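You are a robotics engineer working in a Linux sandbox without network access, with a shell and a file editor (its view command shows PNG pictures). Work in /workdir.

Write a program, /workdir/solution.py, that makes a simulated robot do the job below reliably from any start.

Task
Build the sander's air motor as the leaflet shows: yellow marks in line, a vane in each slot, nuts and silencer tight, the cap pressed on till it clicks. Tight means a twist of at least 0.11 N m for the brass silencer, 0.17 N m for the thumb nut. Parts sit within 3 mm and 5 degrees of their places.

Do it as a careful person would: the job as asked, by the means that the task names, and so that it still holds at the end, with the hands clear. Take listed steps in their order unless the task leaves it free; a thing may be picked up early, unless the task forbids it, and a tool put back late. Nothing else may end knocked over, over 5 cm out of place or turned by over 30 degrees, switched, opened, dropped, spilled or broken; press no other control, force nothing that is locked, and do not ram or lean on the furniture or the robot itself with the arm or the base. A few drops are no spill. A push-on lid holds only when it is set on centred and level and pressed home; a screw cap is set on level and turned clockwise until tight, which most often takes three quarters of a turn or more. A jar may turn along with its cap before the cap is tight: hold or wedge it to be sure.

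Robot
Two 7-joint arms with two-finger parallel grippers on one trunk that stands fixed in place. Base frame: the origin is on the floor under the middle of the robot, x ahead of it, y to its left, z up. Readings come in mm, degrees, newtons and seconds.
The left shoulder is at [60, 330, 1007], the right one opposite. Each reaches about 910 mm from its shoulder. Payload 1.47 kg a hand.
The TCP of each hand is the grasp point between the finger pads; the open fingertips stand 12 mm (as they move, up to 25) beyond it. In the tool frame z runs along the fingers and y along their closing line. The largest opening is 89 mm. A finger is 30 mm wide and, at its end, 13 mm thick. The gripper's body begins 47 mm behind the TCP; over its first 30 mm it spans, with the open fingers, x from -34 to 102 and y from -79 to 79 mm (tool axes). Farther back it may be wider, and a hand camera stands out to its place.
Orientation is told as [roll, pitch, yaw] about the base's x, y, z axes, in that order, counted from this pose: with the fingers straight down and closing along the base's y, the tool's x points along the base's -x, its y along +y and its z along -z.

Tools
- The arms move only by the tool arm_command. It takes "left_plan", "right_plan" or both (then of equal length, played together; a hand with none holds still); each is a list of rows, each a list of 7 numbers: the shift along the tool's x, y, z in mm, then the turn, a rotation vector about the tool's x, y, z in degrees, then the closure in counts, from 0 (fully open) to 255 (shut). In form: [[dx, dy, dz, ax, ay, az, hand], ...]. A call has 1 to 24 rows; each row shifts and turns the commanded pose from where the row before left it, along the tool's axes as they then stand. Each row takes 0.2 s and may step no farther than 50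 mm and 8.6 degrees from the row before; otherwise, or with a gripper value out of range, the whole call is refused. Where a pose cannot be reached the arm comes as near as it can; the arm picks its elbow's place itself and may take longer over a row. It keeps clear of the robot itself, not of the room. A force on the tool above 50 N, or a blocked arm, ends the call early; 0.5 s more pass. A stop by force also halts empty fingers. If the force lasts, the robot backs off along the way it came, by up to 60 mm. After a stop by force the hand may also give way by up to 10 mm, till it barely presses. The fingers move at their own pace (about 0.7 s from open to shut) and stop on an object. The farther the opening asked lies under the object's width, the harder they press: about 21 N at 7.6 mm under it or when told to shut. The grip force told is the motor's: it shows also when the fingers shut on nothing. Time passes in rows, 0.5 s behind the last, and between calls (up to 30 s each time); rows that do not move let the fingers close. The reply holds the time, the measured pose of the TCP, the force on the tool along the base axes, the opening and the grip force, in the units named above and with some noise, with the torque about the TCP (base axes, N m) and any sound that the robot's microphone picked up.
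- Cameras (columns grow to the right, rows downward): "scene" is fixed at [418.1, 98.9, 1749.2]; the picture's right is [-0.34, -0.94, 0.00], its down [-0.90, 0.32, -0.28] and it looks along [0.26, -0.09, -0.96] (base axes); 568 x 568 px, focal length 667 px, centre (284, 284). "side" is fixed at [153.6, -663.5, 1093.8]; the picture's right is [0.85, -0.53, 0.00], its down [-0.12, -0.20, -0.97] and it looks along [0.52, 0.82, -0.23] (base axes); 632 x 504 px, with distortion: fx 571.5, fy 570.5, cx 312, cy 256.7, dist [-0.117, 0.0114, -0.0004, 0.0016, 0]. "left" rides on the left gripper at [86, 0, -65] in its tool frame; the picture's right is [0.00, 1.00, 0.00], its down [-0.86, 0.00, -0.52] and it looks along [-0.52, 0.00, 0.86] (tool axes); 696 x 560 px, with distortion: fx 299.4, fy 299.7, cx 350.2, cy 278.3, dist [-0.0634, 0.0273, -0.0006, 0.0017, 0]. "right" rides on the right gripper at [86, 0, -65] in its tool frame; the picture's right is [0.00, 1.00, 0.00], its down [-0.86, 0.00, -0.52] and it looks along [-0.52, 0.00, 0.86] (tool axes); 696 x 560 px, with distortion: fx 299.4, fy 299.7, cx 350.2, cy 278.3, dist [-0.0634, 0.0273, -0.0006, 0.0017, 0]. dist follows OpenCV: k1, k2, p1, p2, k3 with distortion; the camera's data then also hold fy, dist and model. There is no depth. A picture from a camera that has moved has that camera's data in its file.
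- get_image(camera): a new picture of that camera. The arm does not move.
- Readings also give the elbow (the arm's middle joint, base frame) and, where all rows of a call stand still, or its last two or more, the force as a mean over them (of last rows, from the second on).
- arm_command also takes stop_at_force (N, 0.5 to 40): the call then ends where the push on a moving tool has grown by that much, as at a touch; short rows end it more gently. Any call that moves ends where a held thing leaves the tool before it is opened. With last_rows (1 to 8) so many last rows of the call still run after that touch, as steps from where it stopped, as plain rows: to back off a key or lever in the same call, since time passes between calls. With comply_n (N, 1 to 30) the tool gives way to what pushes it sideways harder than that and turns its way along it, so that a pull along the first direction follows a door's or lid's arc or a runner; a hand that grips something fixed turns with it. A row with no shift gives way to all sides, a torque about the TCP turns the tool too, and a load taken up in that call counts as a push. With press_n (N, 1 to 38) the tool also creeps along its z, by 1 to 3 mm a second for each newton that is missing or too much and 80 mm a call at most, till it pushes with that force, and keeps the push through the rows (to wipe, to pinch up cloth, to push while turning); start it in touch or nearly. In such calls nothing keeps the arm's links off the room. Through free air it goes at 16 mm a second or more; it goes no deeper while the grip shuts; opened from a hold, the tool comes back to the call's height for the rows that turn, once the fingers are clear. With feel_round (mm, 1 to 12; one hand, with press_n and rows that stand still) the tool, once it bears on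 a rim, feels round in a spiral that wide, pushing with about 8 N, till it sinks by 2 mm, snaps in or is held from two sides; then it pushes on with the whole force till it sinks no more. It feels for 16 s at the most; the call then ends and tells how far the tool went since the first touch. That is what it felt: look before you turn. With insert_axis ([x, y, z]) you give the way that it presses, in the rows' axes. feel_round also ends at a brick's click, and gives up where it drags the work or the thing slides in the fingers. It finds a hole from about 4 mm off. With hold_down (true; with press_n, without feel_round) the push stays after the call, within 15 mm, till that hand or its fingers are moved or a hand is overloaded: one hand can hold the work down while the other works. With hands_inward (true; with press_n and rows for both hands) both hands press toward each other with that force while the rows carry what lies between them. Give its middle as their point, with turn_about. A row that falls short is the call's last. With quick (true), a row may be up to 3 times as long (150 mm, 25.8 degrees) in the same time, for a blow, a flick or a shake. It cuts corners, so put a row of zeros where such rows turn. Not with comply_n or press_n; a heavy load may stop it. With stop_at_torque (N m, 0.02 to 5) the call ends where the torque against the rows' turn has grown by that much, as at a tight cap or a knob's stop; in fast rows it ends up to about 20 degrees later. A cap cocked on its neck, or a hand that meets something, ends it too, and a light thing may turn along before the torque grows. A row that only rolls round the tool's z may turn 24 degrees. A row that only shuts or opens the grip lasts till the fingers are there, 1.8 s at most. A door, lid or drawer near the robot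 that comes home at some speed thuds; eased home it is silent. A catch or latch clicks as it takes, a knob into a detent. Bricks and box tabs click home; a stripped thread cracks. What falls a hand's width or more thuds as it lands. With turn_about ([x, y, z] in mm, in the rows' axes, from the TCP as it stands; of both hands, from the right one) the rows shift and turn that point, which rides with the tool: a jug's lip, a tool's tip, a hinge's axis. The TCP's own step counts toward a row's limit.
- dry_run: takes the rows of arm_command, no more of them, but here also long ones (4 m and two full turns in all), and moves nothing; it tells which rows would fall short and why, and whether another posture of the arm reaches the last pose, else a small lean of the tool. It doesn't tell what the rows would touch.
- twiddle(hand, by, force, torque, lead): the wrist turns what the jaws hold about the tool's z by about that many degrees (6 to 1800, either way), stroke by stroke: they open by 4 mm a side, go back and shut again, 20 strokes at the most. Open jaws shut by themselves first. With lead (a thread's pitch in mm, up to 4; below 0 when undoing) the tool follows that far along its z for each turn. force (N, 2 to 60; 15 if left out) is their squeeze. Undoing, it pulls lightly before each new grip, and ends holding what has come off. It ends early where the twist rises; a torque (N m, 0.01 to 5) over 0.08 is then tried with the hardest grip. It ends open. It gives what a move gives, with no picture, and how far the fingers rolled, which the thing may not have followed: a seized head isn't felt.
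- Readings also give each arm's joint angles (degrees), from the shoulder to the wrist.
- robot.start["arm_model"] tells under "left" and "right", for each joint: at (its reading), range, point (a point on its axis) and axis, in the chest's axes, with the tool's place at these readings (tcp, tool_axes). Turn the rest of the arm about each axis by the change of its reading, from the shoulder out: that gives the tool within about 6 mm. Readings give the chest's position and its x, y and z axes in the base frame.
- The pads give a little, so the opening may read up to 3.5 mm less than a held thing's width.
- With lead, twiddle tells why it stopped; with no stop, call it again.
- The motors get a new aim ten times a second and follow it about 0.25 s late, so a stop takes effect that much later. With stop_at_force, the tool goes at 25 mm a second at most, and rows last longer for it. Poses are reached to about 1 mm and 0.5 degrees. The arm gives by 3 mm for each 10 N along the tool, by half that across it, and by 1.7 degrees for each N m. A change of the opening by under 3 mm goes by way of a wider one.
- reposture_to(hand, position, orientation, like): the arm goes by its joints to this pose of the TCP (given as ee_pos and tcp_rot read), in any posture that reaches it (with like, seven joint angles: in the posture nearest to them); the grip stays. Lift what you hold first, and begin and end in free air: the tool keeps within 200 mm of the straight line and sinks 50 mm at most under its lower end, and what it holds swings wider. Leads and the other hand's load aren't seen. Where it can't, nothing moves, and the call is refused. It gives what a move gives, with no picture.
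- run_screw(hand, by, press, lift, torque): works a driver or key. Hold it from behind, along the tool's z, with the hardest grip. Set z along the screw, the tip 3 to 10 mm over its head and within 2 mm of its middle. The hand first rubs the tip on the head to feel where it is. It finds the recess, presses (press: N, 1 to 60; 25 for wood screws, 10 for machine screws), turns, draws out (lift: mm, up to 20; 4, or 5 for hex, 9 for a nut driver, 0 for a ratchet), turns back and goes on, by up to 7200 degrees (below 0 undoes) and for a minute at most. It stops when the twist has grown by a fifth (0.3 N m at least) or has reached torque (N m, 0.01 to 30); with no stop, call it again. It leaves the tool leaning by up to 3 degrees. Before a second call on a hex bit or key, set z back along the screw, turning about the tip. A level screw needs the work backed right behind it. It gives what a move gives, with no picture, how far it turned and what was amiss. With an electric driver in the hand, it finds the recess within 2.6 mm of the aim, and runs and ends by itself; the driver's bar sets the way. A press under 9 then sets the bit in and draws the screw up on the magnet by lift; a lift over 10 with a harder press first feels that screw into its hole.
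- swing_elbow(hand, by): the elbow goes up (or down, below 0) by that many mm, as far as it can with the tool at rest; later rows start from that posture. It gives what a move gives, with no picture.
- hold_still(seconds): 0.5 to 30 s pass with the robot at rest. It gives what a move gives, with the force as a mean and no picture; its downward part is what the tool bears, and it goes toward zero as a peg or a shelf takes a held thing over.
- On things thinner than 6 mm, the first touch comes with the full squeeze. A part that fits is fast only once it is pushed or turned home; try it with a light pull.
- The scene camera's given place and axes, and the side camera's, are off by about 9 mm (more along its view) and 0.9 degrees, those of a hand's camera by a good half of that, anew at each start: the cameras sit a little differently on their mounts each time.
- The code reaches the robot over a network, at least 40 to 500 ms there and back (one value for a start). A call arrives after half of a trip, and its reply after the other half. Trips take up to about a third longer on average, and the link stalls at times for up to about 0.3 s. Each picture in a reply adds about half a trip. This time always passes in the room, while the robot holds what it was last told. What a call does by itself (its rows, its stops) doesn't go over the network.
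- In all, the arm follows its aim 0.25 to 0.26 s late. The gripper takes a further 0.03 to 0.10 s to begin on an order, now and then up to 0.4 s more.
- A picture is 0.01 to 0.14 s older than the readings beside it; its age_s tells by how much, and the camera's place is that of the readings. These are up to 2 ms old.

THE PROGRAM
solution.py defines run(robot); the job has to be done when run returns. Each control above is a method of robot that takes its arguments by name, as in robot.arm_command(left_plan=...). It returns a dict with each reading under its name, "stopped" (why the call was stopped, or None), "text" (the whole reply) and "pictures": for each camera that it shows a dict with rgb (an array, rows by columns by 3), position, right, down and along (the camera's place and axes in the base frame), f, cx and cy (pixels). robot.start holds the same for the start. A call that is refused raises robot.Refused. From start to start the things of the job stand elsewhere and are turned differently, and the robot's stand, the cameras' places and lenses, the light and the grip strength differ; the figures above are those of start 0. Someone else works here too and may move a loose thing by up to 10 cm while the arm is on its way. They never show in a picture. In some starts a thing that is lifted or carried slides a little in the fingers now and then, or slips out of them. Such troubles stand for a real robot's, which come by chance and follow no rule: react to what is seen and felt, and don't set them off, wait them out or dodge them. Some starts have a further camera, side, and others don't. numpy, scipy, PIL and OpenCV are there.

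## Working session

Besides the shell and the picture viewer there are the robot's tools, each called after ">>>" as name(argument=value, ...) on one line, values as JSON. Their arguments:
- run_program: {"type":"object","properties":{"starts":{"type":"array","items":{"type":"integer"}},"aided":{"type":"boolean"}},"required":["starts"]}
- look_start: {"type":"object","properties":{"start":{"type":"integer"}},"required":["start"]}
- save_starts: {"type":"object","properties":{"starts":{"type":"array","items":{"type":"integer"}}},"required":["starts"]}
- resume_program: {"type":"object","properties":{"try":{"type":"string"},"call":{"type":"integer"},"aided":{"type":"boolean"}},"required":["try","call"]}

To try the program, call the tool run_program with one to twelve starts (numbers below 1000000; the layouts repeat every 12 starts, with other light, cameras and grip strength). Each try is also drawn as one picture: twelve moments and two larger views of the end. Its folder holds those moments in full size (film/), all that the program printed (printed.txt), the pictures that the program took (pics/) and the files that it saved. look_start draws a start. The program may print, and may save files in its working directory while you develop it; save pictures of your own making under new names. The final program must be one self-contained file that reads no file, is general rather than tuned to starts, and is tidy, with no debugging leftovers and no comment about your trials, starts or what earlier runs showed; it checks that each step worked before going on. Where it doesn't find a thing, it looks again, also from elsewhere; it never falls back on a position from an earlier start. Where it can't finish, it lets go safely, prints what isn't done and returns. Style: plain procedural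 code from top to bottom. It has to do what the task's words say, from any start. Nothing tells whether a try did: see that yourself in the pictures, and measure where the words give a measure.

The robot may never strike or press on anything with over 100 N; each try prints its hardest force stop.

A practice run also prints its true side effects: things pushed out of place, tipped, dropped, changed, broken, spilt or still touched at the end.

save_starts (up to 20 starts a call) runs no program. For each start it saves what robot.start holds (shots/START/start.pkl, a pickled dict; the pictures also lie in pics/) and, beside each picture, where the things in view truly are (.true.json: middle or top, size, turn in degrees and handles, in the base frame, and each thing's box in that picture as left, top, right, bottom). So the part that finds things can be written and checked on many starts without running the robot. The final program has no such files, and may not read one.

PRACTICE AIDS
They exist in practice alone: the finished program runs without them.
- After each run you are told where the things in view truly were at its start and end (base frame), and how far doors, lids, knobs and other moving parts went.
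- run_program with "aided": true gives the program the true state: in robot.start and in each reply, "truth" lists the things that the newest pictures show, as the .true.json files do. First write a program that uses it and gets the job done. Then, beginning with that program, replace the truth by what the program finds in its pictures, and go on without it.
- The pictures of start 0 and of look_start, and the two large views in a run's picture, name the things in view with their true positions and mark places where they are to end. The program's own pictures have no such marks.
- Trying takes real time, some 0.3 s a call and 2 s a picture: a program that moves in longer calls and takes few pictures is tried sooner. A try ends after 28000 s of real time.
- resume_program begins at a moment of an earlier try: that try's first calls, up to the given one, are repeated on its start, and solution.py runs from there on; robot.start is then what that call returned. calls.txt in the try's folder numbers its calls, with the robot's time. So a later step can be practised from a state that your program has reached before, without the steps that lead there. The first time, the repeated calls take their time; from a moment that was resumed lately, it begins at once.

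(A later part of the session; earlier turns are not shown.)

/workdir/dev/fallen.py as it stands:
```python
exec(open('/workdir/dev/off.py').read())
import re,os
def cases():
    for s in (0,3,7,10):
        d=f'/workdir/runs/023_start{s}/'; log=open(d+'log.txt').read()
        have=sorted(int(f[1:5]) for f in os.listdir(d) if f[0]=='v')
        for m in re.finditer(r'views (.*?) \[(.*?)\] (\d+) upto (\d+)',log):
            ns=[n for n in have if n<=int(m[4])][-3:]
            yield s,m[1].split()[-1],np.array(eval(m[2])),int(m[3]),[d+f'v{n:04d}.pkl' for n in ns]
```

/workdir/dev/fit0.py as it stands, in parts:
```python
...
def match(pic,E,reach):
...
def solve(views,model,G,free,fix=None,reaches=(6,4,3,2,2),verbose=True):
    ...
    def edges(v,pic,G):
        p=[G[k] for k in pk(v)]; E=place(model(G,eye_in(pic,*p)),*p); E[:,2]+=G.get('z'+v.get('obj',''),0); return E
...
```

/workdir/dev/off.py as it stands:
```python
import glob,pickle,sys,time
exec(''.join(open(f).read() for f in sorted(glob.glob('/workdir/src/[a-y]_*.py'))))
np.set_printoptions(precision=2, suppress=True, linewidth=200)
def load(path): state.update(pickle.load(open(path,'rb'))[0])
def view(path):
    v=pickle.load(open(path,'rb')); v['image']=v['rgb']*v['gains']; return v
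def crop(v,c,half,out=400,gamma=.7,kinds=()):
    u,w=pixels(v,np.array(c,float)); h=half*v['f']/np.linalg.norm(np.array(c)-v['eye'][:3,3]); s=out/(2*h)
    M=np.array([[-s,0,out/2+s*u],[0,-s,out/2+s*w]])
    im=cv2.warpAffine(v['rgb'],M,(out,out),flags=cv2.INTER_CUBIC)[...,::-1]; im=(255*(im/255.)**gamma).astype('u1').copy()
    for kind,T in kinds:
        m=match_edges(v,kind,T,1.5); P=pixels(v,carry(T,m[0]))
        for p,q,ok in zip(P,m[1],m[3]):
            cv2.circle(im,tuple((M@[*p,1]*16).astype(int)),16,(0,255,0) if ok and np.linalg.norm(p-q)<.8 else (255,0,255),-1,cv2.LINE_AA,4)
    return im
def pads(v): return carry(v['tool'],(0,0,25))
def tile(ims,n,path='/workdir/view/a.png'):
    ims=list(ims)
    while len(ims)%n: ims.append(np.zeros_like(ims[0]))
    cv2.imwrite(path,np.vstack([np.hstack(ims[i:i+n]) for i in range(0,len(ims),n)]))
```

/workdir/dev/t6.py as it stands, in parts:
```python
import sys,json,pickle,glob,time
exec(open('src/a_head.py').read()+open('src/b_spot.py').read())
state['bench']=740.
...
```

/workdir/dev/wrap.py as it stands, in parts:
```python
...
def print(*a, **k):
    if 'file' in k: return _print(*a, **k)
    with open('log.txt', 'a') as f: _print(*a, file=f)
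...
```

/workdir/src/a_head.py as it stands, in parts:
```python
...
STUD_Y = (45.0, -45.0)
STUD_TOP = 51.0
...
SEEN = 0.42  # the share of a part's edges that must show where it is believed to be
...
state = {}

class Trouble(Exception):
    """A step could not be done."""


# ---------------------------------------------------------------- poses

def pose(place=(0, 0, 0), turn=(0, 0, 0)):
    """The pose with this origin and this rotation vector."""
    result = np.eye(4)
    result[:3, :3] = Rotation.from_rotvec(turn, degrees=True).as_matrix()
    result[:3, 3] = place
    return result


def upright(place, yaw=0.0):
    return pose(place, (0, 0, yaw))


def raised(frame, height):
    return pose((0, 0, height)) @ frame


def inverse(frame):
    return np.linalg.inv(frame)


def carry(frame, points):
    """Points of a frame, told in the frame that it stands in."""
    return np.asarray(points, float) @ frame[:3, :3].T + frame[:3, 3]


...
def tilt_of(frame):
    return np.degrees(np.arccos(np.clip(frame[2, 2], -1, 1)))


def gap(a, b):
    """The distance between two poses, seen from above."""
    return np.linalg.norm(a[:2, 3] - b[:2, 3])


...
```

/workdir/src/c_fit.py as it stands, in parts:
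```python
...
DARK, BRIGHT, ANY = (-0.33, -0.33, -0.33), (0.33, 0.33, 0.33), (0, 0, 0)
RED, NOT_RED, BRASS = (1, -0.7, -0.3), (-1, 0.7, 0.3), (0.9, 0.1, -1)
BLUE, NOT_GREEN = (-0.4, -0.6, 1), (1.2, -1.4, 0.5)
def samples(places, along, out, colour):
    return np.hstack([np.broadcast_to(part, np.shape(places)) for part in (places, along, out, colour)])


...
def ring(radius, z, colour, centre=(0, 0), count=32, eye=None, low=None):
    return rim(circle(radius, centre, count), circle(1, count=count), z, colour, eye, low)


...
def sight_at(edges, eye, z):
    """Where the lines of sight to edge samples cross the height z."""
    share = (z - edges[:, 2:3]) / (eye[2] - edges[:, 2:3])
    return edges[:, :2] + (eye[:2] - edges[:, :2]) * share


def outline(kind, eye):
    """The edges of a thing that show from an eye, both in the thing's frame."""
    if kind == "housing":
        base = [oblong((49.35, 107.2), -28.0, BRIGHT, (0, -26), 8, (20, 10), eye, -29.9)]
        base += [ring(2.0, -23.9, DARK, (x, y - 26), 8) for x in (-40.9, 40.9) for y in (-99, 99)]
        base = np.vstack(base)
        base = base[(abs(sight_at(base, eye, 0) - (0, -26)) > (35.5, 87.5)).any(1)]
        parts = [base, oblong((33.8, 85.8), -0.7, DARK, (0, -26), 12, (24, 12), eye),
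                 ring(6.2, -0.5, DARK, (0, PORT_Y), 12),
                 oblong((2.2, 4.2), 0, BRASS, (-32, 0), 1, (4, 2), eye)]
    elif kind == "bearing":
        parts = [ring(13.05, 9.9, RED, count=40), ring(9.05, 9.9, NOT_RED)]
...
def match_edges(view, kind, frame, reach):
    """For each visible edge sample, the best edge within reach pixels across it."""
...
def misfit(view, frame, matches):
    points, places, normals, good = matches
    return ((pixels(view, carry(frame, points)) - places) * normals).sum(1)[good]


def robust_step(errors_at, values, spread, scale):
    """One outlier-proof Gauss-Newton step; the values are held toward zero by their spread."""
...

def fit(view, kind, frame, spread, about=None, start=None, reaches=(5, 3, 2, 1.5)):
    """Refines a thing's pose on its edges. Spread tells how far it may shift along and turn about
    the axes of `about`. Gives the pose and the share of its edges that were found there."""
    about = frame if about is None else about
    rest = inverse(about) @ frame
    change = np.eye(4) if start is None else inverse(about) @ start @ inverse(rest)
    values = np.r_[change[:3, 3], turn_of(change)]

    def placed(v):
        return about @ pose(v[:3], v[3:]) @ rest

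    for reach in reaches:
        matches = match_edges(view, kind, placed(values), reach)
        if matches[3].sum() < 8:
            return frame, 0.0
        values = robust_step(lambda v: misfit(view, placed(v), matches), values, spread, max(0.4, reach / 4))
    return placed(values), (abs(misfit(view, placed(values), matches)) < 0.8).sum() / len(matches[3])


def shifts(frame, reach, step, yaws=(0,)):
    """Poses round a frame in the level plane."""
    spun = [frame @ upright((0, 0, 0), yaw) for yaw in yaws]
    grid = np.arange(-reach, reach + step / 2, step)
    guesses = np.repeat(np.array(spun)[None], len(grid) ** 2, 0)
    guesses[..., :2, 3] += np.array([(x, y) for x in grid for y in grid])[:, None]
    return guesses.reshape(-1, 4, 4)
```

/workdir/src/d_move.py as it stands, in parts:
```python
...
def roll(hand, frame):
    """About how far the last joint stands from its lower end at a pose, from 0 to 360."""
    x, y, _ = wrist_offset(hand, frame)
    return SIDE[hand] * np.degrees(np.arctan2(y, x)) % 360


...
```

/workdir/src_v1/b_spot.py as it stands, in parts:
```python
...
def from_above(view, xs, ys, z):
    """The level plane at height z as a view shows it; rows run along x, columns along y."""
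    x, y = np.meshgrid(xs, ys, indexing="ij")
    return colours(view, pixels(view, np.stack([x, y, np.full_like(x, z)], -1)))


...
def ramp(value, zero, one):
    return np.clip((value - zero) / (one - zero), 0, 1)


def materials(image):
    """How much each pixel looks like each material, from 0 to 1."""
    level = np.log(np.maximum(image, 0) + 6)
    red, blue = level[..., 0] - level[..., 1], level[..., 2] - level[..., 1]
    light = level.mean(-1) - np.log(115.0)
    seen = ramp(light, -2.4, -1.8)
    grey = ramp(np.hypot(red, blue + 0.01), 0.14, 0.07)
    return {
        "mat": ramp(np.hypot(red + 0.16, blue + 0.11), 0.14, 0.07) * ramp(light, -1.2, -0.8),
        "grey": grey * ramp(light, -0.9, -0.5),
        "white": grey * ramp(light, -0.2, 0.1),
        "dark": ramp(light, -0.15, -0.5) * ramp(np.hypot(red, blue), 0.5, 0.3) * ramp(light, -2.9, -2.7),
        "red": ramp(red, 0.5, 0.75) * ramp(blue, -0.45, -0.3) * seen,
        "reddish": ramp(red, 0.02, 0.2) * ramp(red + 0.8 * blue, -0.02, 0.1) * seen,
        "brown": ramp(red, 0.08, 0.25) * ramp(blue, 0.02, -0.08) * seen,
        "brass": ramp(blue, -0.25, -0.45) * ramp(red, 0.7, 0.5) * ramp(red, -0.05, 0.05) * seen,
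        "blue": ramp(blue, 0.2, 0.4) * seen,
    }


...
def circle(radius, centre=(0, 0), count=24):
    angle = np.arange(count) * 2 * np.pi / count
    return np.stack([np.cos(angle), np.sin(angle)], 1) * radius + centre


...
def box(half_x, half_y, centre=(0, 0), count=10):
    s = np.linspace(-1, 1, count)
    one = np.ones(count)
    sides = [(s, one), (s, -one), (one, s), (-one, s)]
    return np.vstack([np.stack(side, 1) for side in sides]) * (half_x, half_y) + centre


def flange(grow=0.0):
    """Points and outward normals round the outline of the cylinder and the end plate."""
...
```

View /workdir/view/a.png

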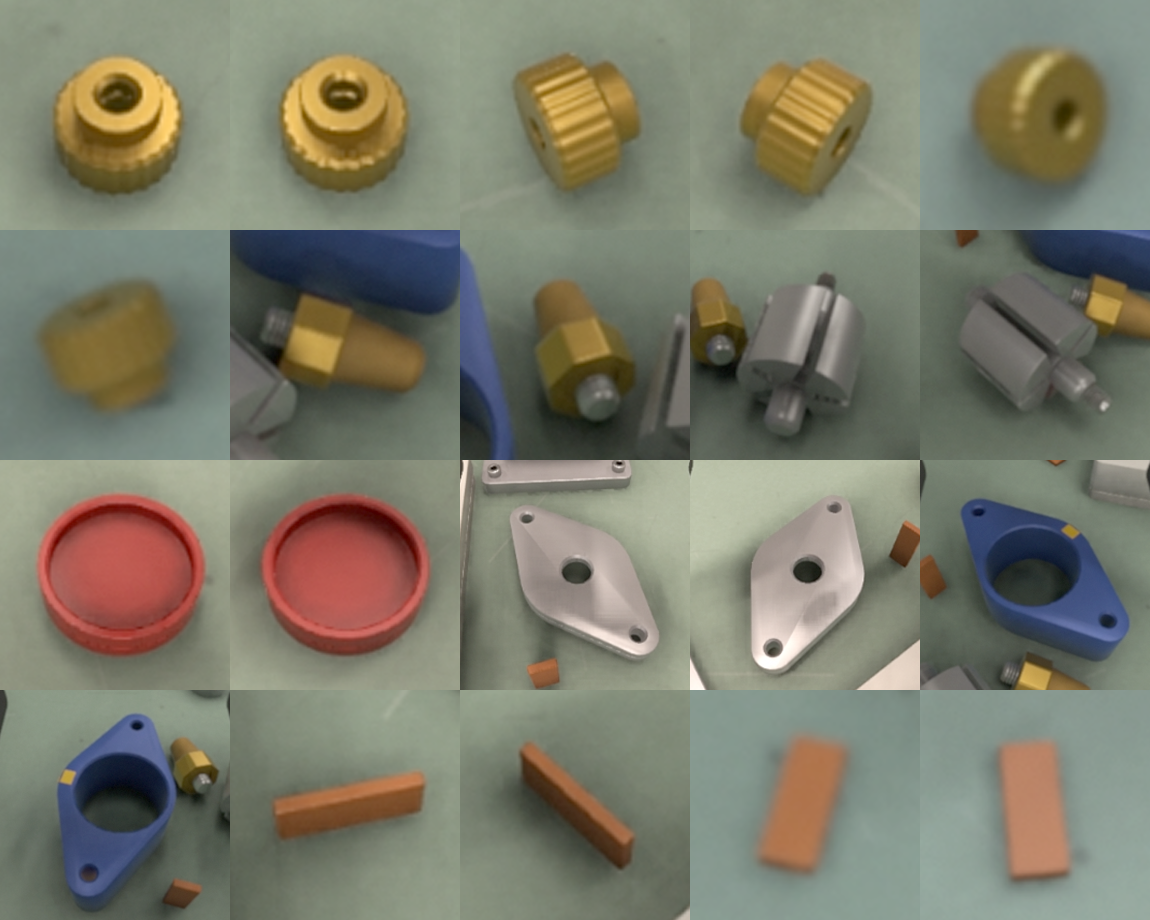

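```bash
cd /workdir; rm -rf src_v2; cp -r src src_v2; python3 - <<'E'
import re
def sub(path, old, new, count=1):
    s=open(path).read(); assert old in s, (path, old); open(path,'w').write(s.replace(old,new,count))

sub('src/a_head.py','''class Trouble(Exception):
    """A step could not be done."""
''','''class Trouble(Exception):
    """A step cannot be done."""


class Mishap(Trouble):
    """An attempt at a step went wrong; another one may work."""
''')
sub('src/a_head.py','''    return np.degrees(np.arccos(np.clip(frame[2, 2], -1, 1)))''','''    return np.degrees(np.arccos(np.clip(frame[..., 2, 2], -1, 1)))''')
sub('src/a_head.py','''    return np.linalg.norm(a[:2, 3] - b[:2, 3])''','''    return np.linalg.norm(a[..., :2, 3] - b[..., :2, 3], axis=-1)''')
sub('src/b_spot.py','''        "brown": ramp(red, 0.08, 0.25) * ramp(blue, 0.02, -0.08) * seen,
''','''        "brown": (ramp(red, 0.05, 0.2) * ramp(blue + 0.2 * red, 0, -0.08) * ramp(blue + 1.2 * red, -0.25, -0.12)
                  * ramp(light, -1.5, -1.1)),
''')
sub('src/c_fit.py','''def outline(kind, eye):
    """The edges of a thing that show from an eye, both in the thing's frame."""
    if kind == "housing":
''','''def prism(points, low, high, taper=1.0):
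    return np.vstack([np.c_[points, np.full(len(points), low)], np.c_[points * taper, np.full(len(points), high)]])


# Each part as convex pieces.
SOLIDS = {
    "bearing": [prism(circle(16), 0, 10)],
    "rotor": [prism(circle(4), 0, 9), prism(circle(6), 9, 67.5), prism(circle(19.9), 22, 53.3)],
    "cylinder": [prism(flange()[0], 0, 32)],
    "vane": [prism(box(5.9, 1.7, count=2), 0, 31.2)],
    "plate": [prism(flange()[0], 0, 10), prism(circle(19.5), 10, 15)],
    "nut": [prism(circle(8.3), 0, 7), prism(circle(12.2), 7.3, 17.7)],
    "cap": [prism(circle(22.3), 0.4, 13.4)],
    "silencer": [prism(circle(5), 0, 7), prism(circle(11.4), 7.3, 17.7), prism(circle(9.8), 18, 41.5, 0.65)],
}
EDGE_COLOUR = {"bearing": NOT_GREEN, "rotor": NOT_GREEN, "cylinder": BLUE, "vane": RED, "plate": NOT_GREEN,
               "nut": BRASS, "cap": RED, "silencer": BRASS}

# The rings that tell a part's foot from its top: radius, height and colour.
FOOT_RINGS = {"nut": [(3.9, 0, DARK)], "cap": [(19.7, 0, DARK)], "plate": [(7.8, 0, DARK)], "bearing": [(13, 0, RED)]}
TOP_RINGS = {"nut": [(3.65, 18, DARK)], "plate": [(16.7, 14, DARK)], "bearing": [(13, 10, RED)],
             "cylinder": [(24.1, 32, DARK, (2.7, 0))]}


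def silhouette(kind, eye):
    """The edges of a part that show from an eye on any side of it, both in the part's frame."""
    axes = Rotation.align_vectors([np.vstack(SOLIDS[kind]).mean(0) - eye], [(0, 0, 1)])[0].as_matrix()

    def flat(points):
        local = (points - eye) @ axes
        return (200 * local[:, :2] / local[:, 2:]).astype(np.float32)

    hulls = [piece[cv2.convexHull(flat(piece), returnPoints=False)[:, 0]] for piece in SOLIDS[kind]]
    parts = []
    for hull in hulls:
        sides = np.roll(hull, -1, 0) - hull
        lengths = np.linalg.norm(sides, axis=1)
        ends = np.cumsum(lengths)
        marks = np.arange(0.7, ends[-1], max(1.6, ends[-1] / 60))
        side = np.searchsorted(ends, marks)
        along = sides[side] / lengths[side, None]
        places = hull[side] + along * (marks - ends[side] + lengths[side])[:, None]
        out = np.cross(along, places - eye)
        out *= (np.sign((out * (places - hull.mean(0))).sum(1)) / np.linalg.norm(out, axis=1))[:, None]
        shown = [all(cv2.pointPolygonTest(flat(other), point.tolist(), True) < -0.5 for other in hulls if other is not hull)
                 for point in flat(places)]
        parts.append(samples(places, along, out, EDGE_COLOUR[kind])[shown])
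    if abs(axes[2, 2]) > 0.35:
        parts += [ring(*mark, count=24) for mark in (FOOT_RINGS if axes[2, 2] > 0 else TOP_RINGS).get(kind, [])]
    return np.vstack(parts)


def outline(kind, eye):
    """The edges of a thing that show from an eye, both in the thing's frame."""
    if kind.startswith("fallen "):
        parts = [silhouette(kind.split()[1], eye)]
    elif kind == "housing":
''')
s=open('src/c_fit.py').read()
a=s.index('def fit(view'); b=s.index('def shifts(')
s=s[:a]+'''def fit(views, kind, frame, spread, about=None, reaches=(5, 3, 2, 1.5)):
    """Refines a thing's pose on its edges. Spread tells how far it may shift along and turn about
    the axes of `about`. Gives the pose and, for each edge sample, whether it was found there."""
    about = frame if about is None else about
    rest = inverse(about) @ frame
    values = np.zeros(6)

    def placed(v):
        return about @ pose(v[:3], v[3:]) @ rest

    def errors(v):
        return np.concatenate([misfit(view, placed(v), found) for view, found in zip(views, matches)])

    for reach in reaches:
        matches = [match_edges(view, kind, placed(values), reach) for view in views]
        found = np.concatenate([match[3] for match in matches])
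        if found.sum() < 8:
            return frame, np.zeros(1, bool)
        values = robust_step(errors, values, spread, max(0.4, reach / 4))
    found[found] = abs(errors(values)) < 0.8
    return placed(values), found


'''+s[b:]
s=s.replace("found[found] = abs","found[np.flatnonzero(found)] = abs")
open('src/c_fit.py','w').write(s)
E
cat > src/c_stray.py <<'E'


# ---------------------------------------------------------------- parts that have fallen

# The materials that a part shows, and the things that show the same ones.
STEEL = ("bearing", "rotor", "plate", "housing", "vane block", "rotor block")
LOOKS = {
    "bearing": (("reddish", "grey"), STEEL + ("cap", "vane")), "rotor": (("grey",), STEEL), "plate": (("grey",), STEEL),
    "cylinder": (("blue",), ()), "vane": (("brown",), ("vane", "silencer")), "cap": (("red",), ("bearing", "vane")),
    "nut": (("brass",), ("nut", "silencer", "vane")), "silencer": (("brass",), ("nut", "vane")),
}

# The ways a part may lie, as turns from upright.
RESTS = {
    "bearing": [(0, 0, 0), (0, 90, 0)], "rotor": [(0, 90, 0)], "cylinder": [(0, 0, 0)],
    "vane": [(0, 0, 0), (90, 0, 0), (0, 90, 0)], "plate": [(0, 0, 0), (180, 0, 0)],
    "nut": [(0, 0, 0), (0, 54, 0), (0, 90, 0), (0, 180, 0)], "cap": [(0, 0, 0), (0, 90, 0), (0, 180, 0)],
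    "silencer": [(0, 0, 0), (0, 101, 0)],
}
MIDDLE = {"bearing": 5, "rotor": 36.5, "cylinder": 16, "vane": 15.6, "plate": 6, "nut": 11, "cap": 7, "silencer": 22}
FIXTURES = {
    "housing": [prism(box(34, 86, (0, -26), 2), -28, 0), prism(box(49.5, 107.5, (0, -26), 2), -38, -27)]
               + [prism(circle(3, (0, y), 8), 0, STUD_TOP) for y in STUD_Y],
    "vane block": [prism(box(24, 100, count=2), 0, 20)], "rotor block": [prism(box(32, 60, count=2), 0, 32)],
}
MARKS = {"housing": [prism(box(3, 4.5, (-32, 0), 2), -28, 0)], "cylinder": [prism(box(4, 4.5, (-26, 0), 2), 0, 32)]}


def kind_of(name):
    return name.rstrip(" 12345")


def middle_of(kind, frame):
    return carry(frame, (0, 0, MIDDLE[kind]))


def lowest(kind, frame):
    return carry(frame, np.vstack(SOLIDS[kind]))[:, 2].min()


def cover(view, grid, pieces, frame):
    """The cells of a grid on the bench that convex pieces hide in a view."""
    xs, ys = grid
    mask = np.zeros((len(xs), len(ys)), np.uint8)
    for piece in pieces:
        cells = (sight_at(carry(frame, piece), view["eye"][:3, 3], state["bench"]) - (xs[0], ys[0])) / (xs[1] - xs[0])
        cv2.fillConvexPoly(mask, cv2.convexHull(np.rint(cells[:, ::-1].clip(-9999, 9999)).astype(np.int32)), 1)
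    return mask


def grown(mask, cells):
    return cv2.dilate(mask, cv2.getStructuringElement(cv2.MORPH_ELLIPSE, (2 * int(cells) + 1,) * 2))


def patches(view, kind, centre, half, step):
    """The patches of a part's colour on the bench that no known thing accounts for, as
    (place, mask), and the grid of those masks."""
    grid = [np.arange(c - h, c + h, step) for c, h in zip(centre, half)]
    maps = materials(from_above(view, *grid, state["bench"]))
    shown, alike = LOOKS[kind]
    mask = (np.max([maps[material] for material in shown], 0) > 0.5).astype(np.uint8)
    known, explained = np.zeros_like(mask), np.zeros_like(mask)
    for name, frame in state["things"].items():
        area = cover(view, grid, {**SOLIDS, **FIXTURES}[kind_of(name)], frame)
        known |= area
        explained |= area if kind_of(name) in alike else cover(view, grid, MARKS.get(name, []), frame)
    mask &= 1 - grown(explained, 2.4)
    count, labels = cv2.connectedComponents(grown(mask, 1.5 / step))
    usual = np.prod(np.sort(np.ptp(np.vstack(SOLIDS[kind]), axis=0))[:2])
    found = []
    for label in np.flatnonzero(np.bincount((labels * mask).ravel(), minlength=count)[1:] * step ** 2 > 0.3 * usual) + 1:
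        patch = (labels == label) & mask
        border = grown(patch, 12 / step) > grown(patch, 4 / step)
        if patch.sum() * step ** 2 < 3000 + 6 * usual and np.maximum(maps["mat"], known)[border].mean() > 0.45:
            rows, columns = np.nonzero(patch)
            found.append((np.array([grid[0][rows].mean(), grid[1][columns].mean(), state["bench"]]), patch))
    return sorted(found, key=lambda item: np.linalg.norm(item[0][:2] - centre)), grid


def make_out(views, kind, near):
    """The pose of a part that lies anyhow near a place, from views of it; None where they show none."""
    sightings, matrix, vector = [], np.zeros((3, 3)), np.zeros(3)
    for view in views:
        found, grid = patches(view, kind, near[:2], (110, 110), 0.7)
        if found:
            ray = found[0][0] - view["eye"][:3, 3]
            across = np.eye(3) - np.outer(ray, ray) / (ray @ ray)
            matrix, vector = matrix + across, vector + across @ found[0][0]
            sightings.append((view, grid, found[0][1]))
    if len(sightings) < 2:
        return None

    def overlap(frame):
        pairs = [(cover(view, grid, SOLIDS[kind], frame), patch) for view, grid, patch in sightings]
        return np.mean([(a & b).sum() / (a | b).sum() for a, b in pairs])

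    centre, fits = np.linalg.solve(matrix, vector), []
    for rest in RESTS[kind]:
        guesses = [upright(centre, yaw) @ pose(turn=rest) @ pose((0, 0, -MIDDLE[kind])) for yaw in range(0, 360, 10)]
        scores = np.array([overlap(guess) for guess in guesses])
        for first in (scores.argmax(), (scores.argmax() + 18) % 36):
            frame = guesses[first]
            if abs(lowest(kind, frame) - state["bench"]) < 5:
                frame = raised(frame, state["bench"] - lowest(kind, frame))
            frame, found = fit(views, "fallen " + kind, frame, (5, 5, 3, 3, 3, 8), pose(centre), (8, 5, 3, 2, 1.5))
            fits.append(((found.sum() - 0.5 * len(found)) * overlap(frame), found.mean(), frame))
            print(f"    {kind} {rest} iou {scores[first]:.2f} {overlap(frame):.2f} share {found.mean():.2f} of {len(found)} tilt {tilt_of(frame):.0f} low {lowest(kind, frame):.1f}")  # dbg
    _, share, frame = max(fits, key=lambda item: item[0])
    return frame if share > SEEN else None
E
cat > dev/t7.py <<'E'
exec(open('/workdir/dev/fallen.py').read())
verbose=len(sys.argv)>1; _p=print
if not verbose: print=lambda *a,**k: None
ims=[]
for s,k,c,t,fs in cases():
    if verbose and f'{s}{k}{t}' not in sys.argv[1:]: continue
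    load(f'/workdir/runs/023_start{s}/state_2.pkl')
    for n in list(state['things']):
        if kind_of(n)==k and (k!='vane') and gap(state['things'][n],pose(c))<25: del state['things'][n]
    vs=[view(f) for f in fs]
    if min(np.linalg.norm(v['tool'][:2,3]-c[:2]) for v in vs)>130: continue
    t0=time.time(); T=make_out(vs,k,c+(4,-3,0))
    if T is None: _p(s,k,c,t,'NONE'); continue
    mid=carry(T,(0,0,np.ptp(np.vstack(SOLIDS[k])[:,2])/2))
    _p(s,k,t,'tilt',tilt_of(T).round(1),'err',(mid-c).round(1),'low',round(lowest(k,T)-740,1),'bench',round(state['bench'],1),round(time.time()-t0,1),'s')
    if verbose: ims+=[crop(v,c,dict(nut=22,silencer=30,rotor=42,cap=32,plate=62,cylinder=62,vane=24,bearing=25)[k],260,kinds=[('fallen '+k,T)]) for v in vs[:2]]
if ims: tile(ims,4)
E
sed -i '/^def kind_of/,+3d' src/e_grasp.py; export OMP_NUM_THREADS=1; python3 dev/t7.py
```

```text
0 nut 54 tilt 55.4 err [-0.5  0.1 -0.4] low -1.3 bench 742.8 1.6 s
0 cap 0 tilt 3.4 err [ 0.1 -0.1 -2.3] low -2.7 bench 742.8 0.9 s
0 vane 90 tilt 88.2 err [-0.3  0.7 -0.4] low 19.4 bench 742.8 0.8 s
0 silencer [842. 129. 786.] 0 NONE
0 cylinder [864. 295. 756.] 0 NONE
0 vane 90 tilt 90.0 err [-0.6 -0.6  6.5] low 6.6 bench 742.8 0.8 s
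0 rotor [488. 411. 760.] 90 NONE
3 nut 180 tilt 177.8 err [-0.4  0.3 -0.6] low -0.9 bench 739.9 1.6 s
3 nut 90 tilt 89.6 err [ 1.   0.4 -1.6] low -0.8 bench 739.9 1.6 s
3 cap 0 tilt 0.6 err [ 0.5  1.  -2.2] low -1.6 bench 739.9 0.9 s
3 vane 90 tilt 89.9 err [ 0.7  0.2 -0.4] low -0.3 bench 739.9 0.9 s
3 plate 0 tilt 0.2 err [ 0.2  0.8 -1.4] low -1.1 bench 739.9 1.0 s
3 silencer 101 tilt 99.9 err [-1.1  0.4 -0.4] low -0.1 bench 739.9 1.1 s
3 rotor [576. 247. 760.] 90 NONE
3 cylinder [652. 280. 756.] 180 NONE
3 vane 90 tilt 90.2 err [-0.5 -0.4  0.2] low -0.1 bench 739.9 0.8 s
7 nut 180 tilt 178.6 err [ 0.1  0.3 -0.8] low -0.9 bench 740.0 1.3 s
7 nut 180 tilt 56.4 err [-6.6 -3.3  5.5] low 2.7 bench 740.0 1.4 s
7 vane 90 tilt 91.4 err [ 0.3 -0.5 -0.8] low -1.1 bench 740.0 0.9 s
7 cap 180 tilt 1.6 err [0.5 0.3 0.7] low 1.0 bench 740.0 0.9 s
7 vane 90 tilt 90.0 err [-0.3 -0.6  0.4] low 20.4 bench 740.0 0.8 s
7 plate 180 tilt 178.8 err [ 0.4 -1.2 -0.4] low -0.3 bench 740.0 0.8 s
7 rotor 90 tilt 89.1 err [ 0.4  0.3 -0. ] low -0.1 bench 740.0 0.5 s
7 silencer 102 tilt 101.4 err [-0.   1.5 -0.6] low -0.2 bench 740.0 1.0 s
10 nut 54 tilt 55.1 err [ 0.6 -0.8 -0.1] low -1.0 bench 739.9 1.6 s
10 vane 90 tilt 89.7 err [0.1 0.2 0.1] low 0.1 bench 739.9 0.7 s
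10 cap 0 tilt 3.1 err [ 0.2  0.9 -0.4] low -0.8 bench 739.9 0.7 s
10 plate 0 tilt 1.9 err [-1.1 -0.2 -2.1] low -2.6 bench 739.9 0.9 s
10 cylinder [642. 174. 769.] 90 NONE
10 rotor [613. 241. 760.] 91 NONE
10 silencer 101 tilt 102.1 err [ 0.4  0.4 -0.5] low -0.1 bench 739.9 1.0 s
```

```bash
cd /workdir; export OMP_NUM_THREADS=1; python3 dev/t7.py 7cap180 3cap0 3rotor90 10rotor91 3cylinder180 7rotor90 3nut180 3silencer101 3plate0; grep -A8 "^cal" runs/023_start0/log.txt | grep -E "touch|calibrated"
```

```text
    nut (0, 0, 0) iou 0.86 0.81 share 0.40 of 237 tilt 1 low 737.3
    nut (0, 0, 0) iou 0.86 0.81 share 0.39 of 238 tilt 1 low 737.3
    nut (0, 54, 0) iou 0.87 0.89 share 0.42 of 267 tilt 48 low 732.9
    nut (0, 54, 0) iou 0.84 0.84 share 0.43 of 238 tilt 55 low 731.7
    nut (0, 90, 0) iou 0.87 0.71 share 0.28 of 228 tilt 89 low 740.4
    nut (0, 90, 0) iou 0.85 0.81 share 0.29 of 229 tilt 90 low 735.6
    nut (0, 180, 0) iou 0.92 0.93 share 0.72 of 241 tilt 178 low 739.1
    nut (0, 180, 0) iou 0.92 0.93 share 0.71 of 242 tilt 178 low 739.1
3 nut 180 tilt 177.8 err [-0.4  0.3 -0.6] low -0.9 bench 739.9 1.8 s
    cap (0, 0, 0) iou 0.87 0.92 share 0.78 of 180 tilt 1 low 738.4
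    cap (0, 0, 0) iou 0.87 0.92 share 0.77 of 180 tilt 1 low 738.5
    cap (0, 90, 0) iou 0.68 0.65 share 0.26 of 204 tilt 97 low 722.0
    cap (0, 90, 0) iou 0.68 0.64 share 0.31 of 180 tilt 82 low 721.8
    cap (0, 180, 0) iou 0.87 0.92 share 0.59 of 252 tilt 179 low 738.4
    cap (0, 180, 0) iou 0.87 0.92 share 0.59 of 252 tilt 179 low 738.4
3 cap 0 tilt 0.6 err [ 0.5  1.  -2.2] low -1.6 bench 739.9 1.0 s
    plate (0, 0, 0) iou 0.85 0.87 share 0.65 of 252 tilt 0 low 738.9
    plate (0, 0, 0) iou 0.85 0.87 share 0.64 of 252 tilt 0 low 738.8
    plate (180, 0, 0) iou 0.82 0.88 share 0.56 of 252 tilt 179 low 733.8
    plate (180, 0, 0) iou 0.82 0.87 share 0.54 of 252 tilt 179 low 733.8
3 plate 0 tilt 0.2 err [ 0.2  0.8 -1.4] low -1.1 bench 739.9 1.1 s
    silencer (0, 0, 0) iou 0.59 0.59 share 0.32 of 209 tilt 11 low 728.4
    silencer (0, 0, 0) iou 0.59 0.59 share 0.28 of 209 tilt 10 low 728.2
    silencer (0, 101, 0) iou 0.79 0.82 share 0.60 of 264 tilt 100 low 739.9
    silencer (0, 101, 0) iou 0.61 0.61 share 0.29 of 259 tilt 103 low 736.5
3 silencer 101 tilt 99.9 err [-1.1  0.4 -0.4] low -0.1 bench 739.9 1.2 s
    rotor (0, 90, 0) iou 0.32 0.32 share 0.12 of 258 tilt 89 low 756.0
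    rotor (0, 90, 0) iou 0.31 0.33 share 0.13 of 260 tilt 93 low 753.4
3 rotor [576. 247. 760.] 90 NONE
    cylinder (0, 0, 0) iou 0.59 0.61 share 0.32 of 252 tilt 2 low 750.2
    cylinder (0, 0, 0) iou 0.59 0.60 share 0.33 of 252 tilt 3 low 750.4
3 cylinder [652. 280. 756.] 180 NONE
    cap (0, 0, 0) iou 0.86 0.88 share 0.54 of 180 tilt 2 low 741.0
    cap (0, 0, 0) iou 0.86 0.88 share 0.53 of 180 tilt 2 low 740.9
    cap (0, 90, 0) iou 0.66 0.65 share 0.33 of 204 tilt 92 low 725.8
    cap (0, 90, 0) iou 0.66 0.68 share 0.37 of 180 tilt 94 low 725.9
    cap (0, 180, 0) iou 0.86 0.89 share 0.50 of 252 tilt 179 low 740.9
    cap (0, 180, 0) iou 0.86 0.89 share 0.50 of 252 tilt 179 low 740.9
7 cap 180 tilt 1.6 err [0.5 0.3 0.7] low 1.0 bench 740.0 0.9 s
    rotor (0, 90, 0) iou 0.45 0.53 share 0.61 of 253 tilt 89 low 739.9
    rotor (0, 90, 0) iou 0.44 0.47 share 0.22 of 249 tilt 95 low 744.9
7 rotor 90 tilt 89.1 err [ 0.4  0.3 -0. ] low -0.1 bench 740.0 0.7 s
    rotor (0, 90, 0) iou 0.38 0.40 share 0.14 of 262 tilt 96 low 747.8
    rotor (0, 90, 0) iou 0.38 0.39 share 0.15 of 259 tilt 84 low 749.1
10 rotor [613. 241. 760.] 91 NONE
  touch right -0.7054913910213827 [0.6 0.2 1.1]
calibrated right [-7.79 -1.84  1.85  0.45  0.27 -0.25  0.13  0.13  0.   -0.    0.   -0.1 ] [680.08  60.39 777.8 ] 0.151
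  touch left 5.840120924249845 [-0.1 -0.1 -0.1]
calibrated left [ -2.47   5.27 -17.25   0.08   0.33  -0.43  -1.11   0.24  -0.    -0.     0.     0.7 ] [678.11  60.14 783.89] 0.273
```

View /workdir/view/a.png

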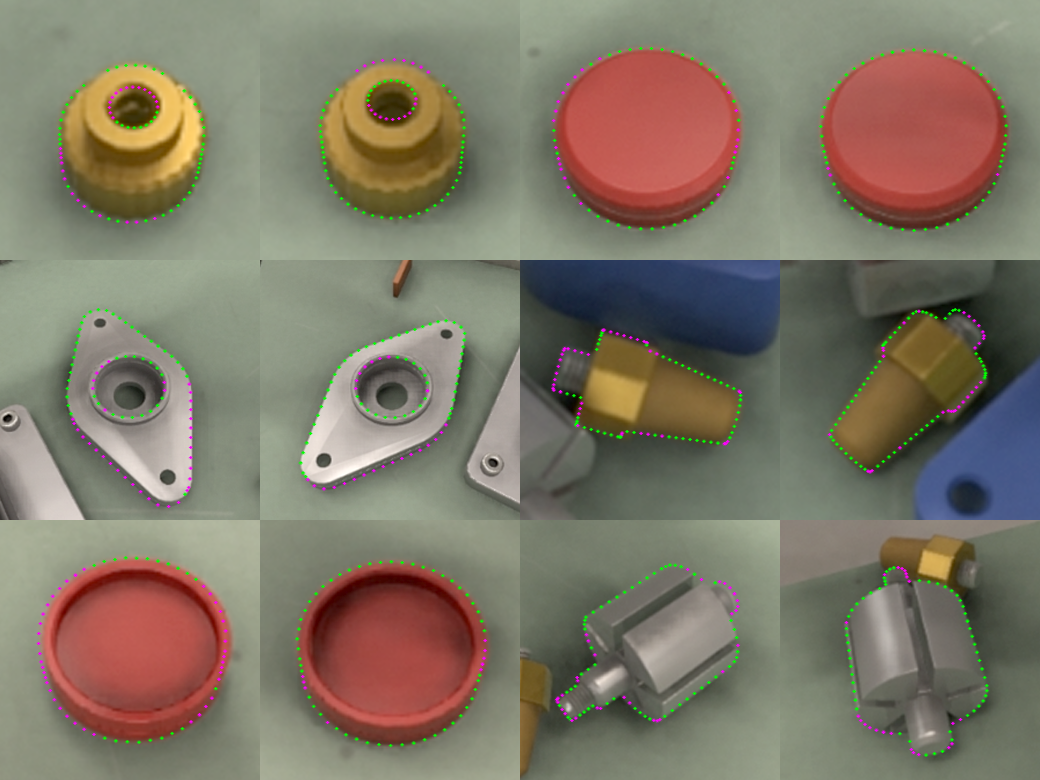

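```bash
cd /workdir; export OMP_NUM_THREADS=1; cat > /tmp/m.py <<'E'
exec(open('/workdir/dev/fallen.py').read())
want=[(3,'rotor',90),(10,'rotor',91),(7,'rotor',90),(3,'cylinder',180),(3,'plate',0)]
rows=[[],[],[]]
for w in want:
    s,k,c,t,fs=next(x for x in cases() if (x[0],x[1],x[3])==w)
    v=view(fs[1]); g=[np.arange(a-70,a+70,0.7) for a in c[:2]]
    im=from_above(v,*g,740); m=materials(im)
    level=np.log(np.maximum(im,0)+6); red,blue=level[...,0]-level[...,1],level[...,2]-level[...,1]; light=level.mean(-1)-np.log(115.)
    rows[0].append(np.clip(im[...,::-1],0,255).astype('u1'))
    rows[1].append((np.dstack([m['blue'],m['mat'],m['grey']])*255).astype('u1'))
    rows[2].append(np.clip(np.dstack([blue*600+128,0*red+128,red*600+128]),0,255).astype('u1'))
    mask=cover(v,g,[prism(circle(14),-10,10)],pose(c))>0; ring_=(grown(mask.astype('u1'),30)>grown(mask.astype('u1'),18))
    print(w,'in',[np.percentile(a[mask],[10,50,90]).round(2) for a in (red,blue,light)],'\n   out',[np.percentile(a[ring_],[10,50,90]).round(2) for a in (red,blue,light)])
tile(sum(rows,[]),5)
E
python3 /tmp/m.py
```

```text
Traceback (most recent call last):
  File "/tmp/m.py", line 12, in <module>
    mask=cover(v,g,[prism(circle(14),-10,10)],pose(c))>0; ring_=(grown(mask.astype('u1'),30)>grown(mask.astype('u1'),18))
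         ~~~~~^^^^^^^^^^^^^^^^^^^^^^^^^^^^^^^^^^^^^^^^
  File "<string>", line 581, in cover
KeyError: 'bench'
```

View /workdir/view/a.png

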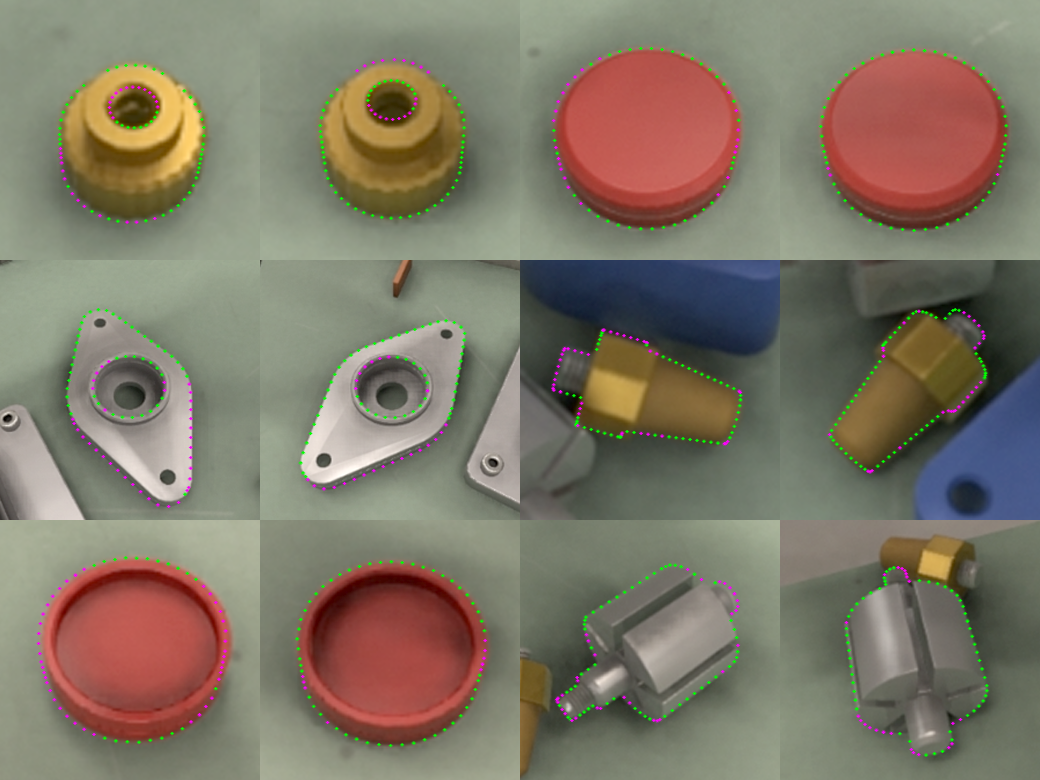

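```bash
cd /workdir; export OMP_NUM_THREADS=1; sed -i '2i state["bench"]=740' /tmp/m.py; python3 /tmp/m.py
```

```text
(3, 'rotor', 90) in [array([-0.05, -0.01,  0.  ]), array([-0.07,  0.  ,  0.02]), array([-0.82, -0.27, -0.05])] 
   out [array([-0.18, -0.16, -0.  ]), array([-0.15, -0.12, -0.07]), array([-0.77, -0.5 , -0.24])]
(10, 'rotor', 91) in [array([-0.11, -0.01,  0.  ]), array([-0.07, -0.02, -0.01]), array([-1.07, -0.52,  0.04])] 
   out [array([-0.18, -0.16, -0.02]), array([-0.14, -0.12, -0.04]), array([-1.08, -0.62, -0.41])]
(7, 'rotor', 90) in [array([-0.09, -0.04, -0.03]), array([-0.07, -0.  ,  0.02]), array([-0.89, -0.48, -0.01])] 
   out [array([-0.18, -0.17,  0.17]), array([-0.68, -0.14, -0.12]), array([-1.1 , -0.71, -0.34])]
(3, 'cylinder', 180) in [array([-0.33, -0.25, -0.17]), array([-0.01,  0.1 ,  0.69]), array([-2.24, -1.81, -0.85])] 
   out [array([-0.42, -0.3 , -0.17]), array([-0.08,  0.6 ,  0.76]), array([-1.6 , -0.8 , -0.49])]
(3, 'plate', 0) in [array([-0.11,  0.  ,  0.02]), array([-0.1 ,  0.  ,  0.02]), array([-1.18, -0.58,  0.02])] 
   out [array([-0.14, -0.08,  0.01]), array([-0.11, -0.07,  0.03]), array([-0.55, -0.09,  0.48])]
```

```bash
cd /workdir; export OMP_NUM_THREADS=1; cat > dev/ed.py <<'E'
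def sub(path, old, new, count=1):
    path='/workdir/src/'+path; s=open(path).read(); assert old in s, (path, old); open(path,'w').write(s.replace(old,new,count))
def between(path, start, end, new):
    path='/workdir/src/'+path; s=open(path).read(); a=s.index(start); b=s.index(end,a+1) if end else len(s); open(path,'w').write(s[:a]+new+s[b:])
E
python3 - <<'E'
exec(open('/workdir/dev/ed.py').read())
sub('b_spot.py','''        "white":''','''        "steel": ramp(np.hypot(red, blue), 0.13, 0.07) * ramp(light, -1.7, -1.3),
        "white":''')
sub('c_stray.py','''"bearing": (("reddish", "grey"), STEEL + ("cap", "vane")), "rotor": (("grey",), STEEL), "plate": (("grey",), STEEL),''','''"bearing": (("reddish", "steel"), STEEL + ("cap", "vane")), "rotor": (("steel",), STEEL), "plate": (("steel",), STEEL),''')
between('c_stray.py','    mask &= 1 - grown(explained','    return sorted(found','''    mask = cv2.morphologyEx(mask & (1 - grown(explained, 2.4)), cv2.MORPH_CLOSE, np.ones((3, 3), np.uint8))
    usual = np.prod(np.sort(np.ptp(np.vstack(SOLIDS[kind]), axis=0))[:2])
    found = []
    for contour in cv2.findContours(mask, cv2.RETR_EXTERNAL, cv2.CHAIN_APPROX_NONE)[0]:
        patch = cv2.fillPoly(np.zeros_like(mask), [contour], 1)
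        if not 0.3 * usual < np.count_nonzero(patch) * step ** 2 < 3000 + 6 * usual:
            continue
        border = grown(patch, 12 / step) > grown(patch, 4 / step)
        if np.maximum(maps["mat"], known)[border].mean() > 0.45:
            rows, columns = np.nonzero(patch)
            found.append((np.array([grid[0][rows].mean(), grid[1][columns].mean(), state["bench"]]), patch))
''')
sub('c_fit.py','''abs(errors(values)) < 0.8''','''abs(errors(values)) < (0.8 if len(views) == 1 else 1.2)''')
sub('c_fit.py','''"cap": [(19.7, 0, DARK)]''','''"cap": [(19.4, 0.2, DARK)]''')
sub('c_fit.py','''"cap": [prism(circle(22.3), 0.4, 13.4)],''','''"cap": [np.vstack([prism(circle(22.4), 0.5, 12), prism(circle(20.5), 0.5, 14)])],''')
sub('c_fit.py','''prism(circle(8.3), 0, 7), prism(circle(12.2), 7.3, 17.7)''','''prism(circle(7.9), 0.3, 7), prism(circle(12.2), 7.5, 17.5)''')
sub('c_fit.py','''prism(circle(4), 0, 9), prism(circle(6), 9, 67.5)''','''prism(circle(4.6), 0.5, 11), prism(circle(6), 11, 67)''')
E
python3 dev/t7.py | grep -v "^0 "; python3 dev/t7.py 7cap180 3cap0 10cap0 | grep -v "90, 0"
```

```text
3 nut 180 tilt 177.8 err [-0.3  0.1 -0.1] low -0.5 bench 739.9 1.1 s
3 nut 90 tilt 89.1 err [ 1.3  0.5 -1.6] low -0.8 bench 739.9 1.1 s
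3 cap 0 tilt 0.6 err [ 0.6  1.  -1. ] low -0.5 bench 739.9 0.8 s
3 vane 90 tilt 90.3 err [ 0.7  0.2 -0.4] low -0.4 bench 739.9 0.8 s
3 plate 0 tilt 0.3 err [ 0.2  0.8 -1.4] low -1.2 bench 739.9 0.7 s
3 silencer 101 tilt 99.9 err [-1.1  0.4 -0.4] low -0.1 bench 739.9 0.9 s
3 rotor [576. 247. 760.] 90 NONE
3 cylinder 180 tilt 0.2 err [-1.  -0.6  5.7] low 5.5 bench 739.9 0.3 s
3 vane 90 tilt 90.2 err [-0.5 -0.4  0.1] low -0.1 bench 739.9 0.7 s
7 nut 180 tilt 178.8 err [ 0.   0.3 -0.2] low -0.4 bench 740.0 1.0 s
7 nut 180 tilt 54.8 err [-4.4 -1.5  2. ] low -0.3 bench 740.0 0.9 s
7 vane 90 tilt 88.7 err [ 0.4 -0.5 -0.9] low -1.1 bench 740.0 0.5 s
7 cap 180 tilt 1.0 err [0.5 0.1 1.9] low 2.3 bench 740.0 0.6 s
7 vane 90 tilt 89.9 err [-0.3 -0.6  0.4] low 20.4 bench 740.0 0.6 s
7 plate 180 tilt 178.7 err [ 0.4 -1.2 -0.4] low -0.3 bench 740.0 0.6 s
7 rotor 90 tilt 90.1 err [-0.3  0.5 -0.3] low -0.2 bench 740.0 0.5 s
7 silencer 102 tilt 101.3 err [-0.   1.5 -0.6] low -0.2 bench 740.0 0.8 s
10 nut 54 tilt 53.6 err [ 1.  -0.7 -0.2] low -0.5 bench 739.9 1.0 s
10 vane 90 tilt 89.7 err [0.1 0.2 0.1] low 0.1 bench 739.9 0.5 s
10 cap 0 tilt 0.7 err [0.4 0.8 0.3] low 0.7 bench 739.9 0.6 s
10 plate 0 tilt 1.8 err [-1.1 -0.1 -2.4] low -2.8 bench 739.9 0.6 s
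10 cylinder [642. 174. 769.] 90 NONE
10 rotor 91 tilt 89.8 err [ 0.   0.4 -0.4] low -0.3 bench 739.9 0.5 s
10 silencer 101 tilt 101.9 err [ 0.4  0.4 -0.5] low -0.1 bench 739.9 0.8 s
    cap (0, 0, 0) iou 0.91 0.93 share 0.93 of 180 tilt 1 low 739.5
    cap (0, 0, 0) iou 0.91 0.93 share 0.92 of 180 tilt 1 low 739.6
    cap (0, 180, 0) iou 0.88 0.93 share 0.71 of 252 tilt 179 low 737.5
    cap (0, 180, 0) iou 0.88 0.93 share 0.71 of 252 tilt 179 low 737.5
3 cap 0 tilt 0.6 err [ 0.6  1.  -1. ] low -0.5 bench 739.9 0.6 s
    cap (0, 0, 0) iou 0.90 0.92 share 0.82 of 180 tilt 1 low 742.3
    cap (0, 0, 0) iou 0.90 0.93 share 0.79 of 180 tilt 0 low 742.5
    cap (0, 180, 0) iou 0.88 0.92 share 0.71 of 252 tilt 179 low 740.2
    cap (0, 180, 0) iou 0.88 0.92 share 0.71 of 252 tilt 179 low 740.2
7 cap 180 tilt 1.0 err [0.5 0.1 1.9] low 2.3 bench 740.0 0.6 s
    cap (0, 0, 0) iou 0.89 0.89 share 0.94 of 180 tilt 1 low 740.7
    cap (0, 0, 0) iou 0.89 0.89 share 0.96 of 180 tilt 1 low 740.7
    cap (0, 180, 0) iou 0.88 0.89 share 0.69 of 252 tilt 179 low 738.9
    cap (0, 180, 0) iou 0.88 0.89 share 0.69 of 252 tilt 179 low 738.9
10 cap 0 tilt 0.7 err [0.4 0.8 0.3] low 0.7 bench 739.9 0.6 s
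```

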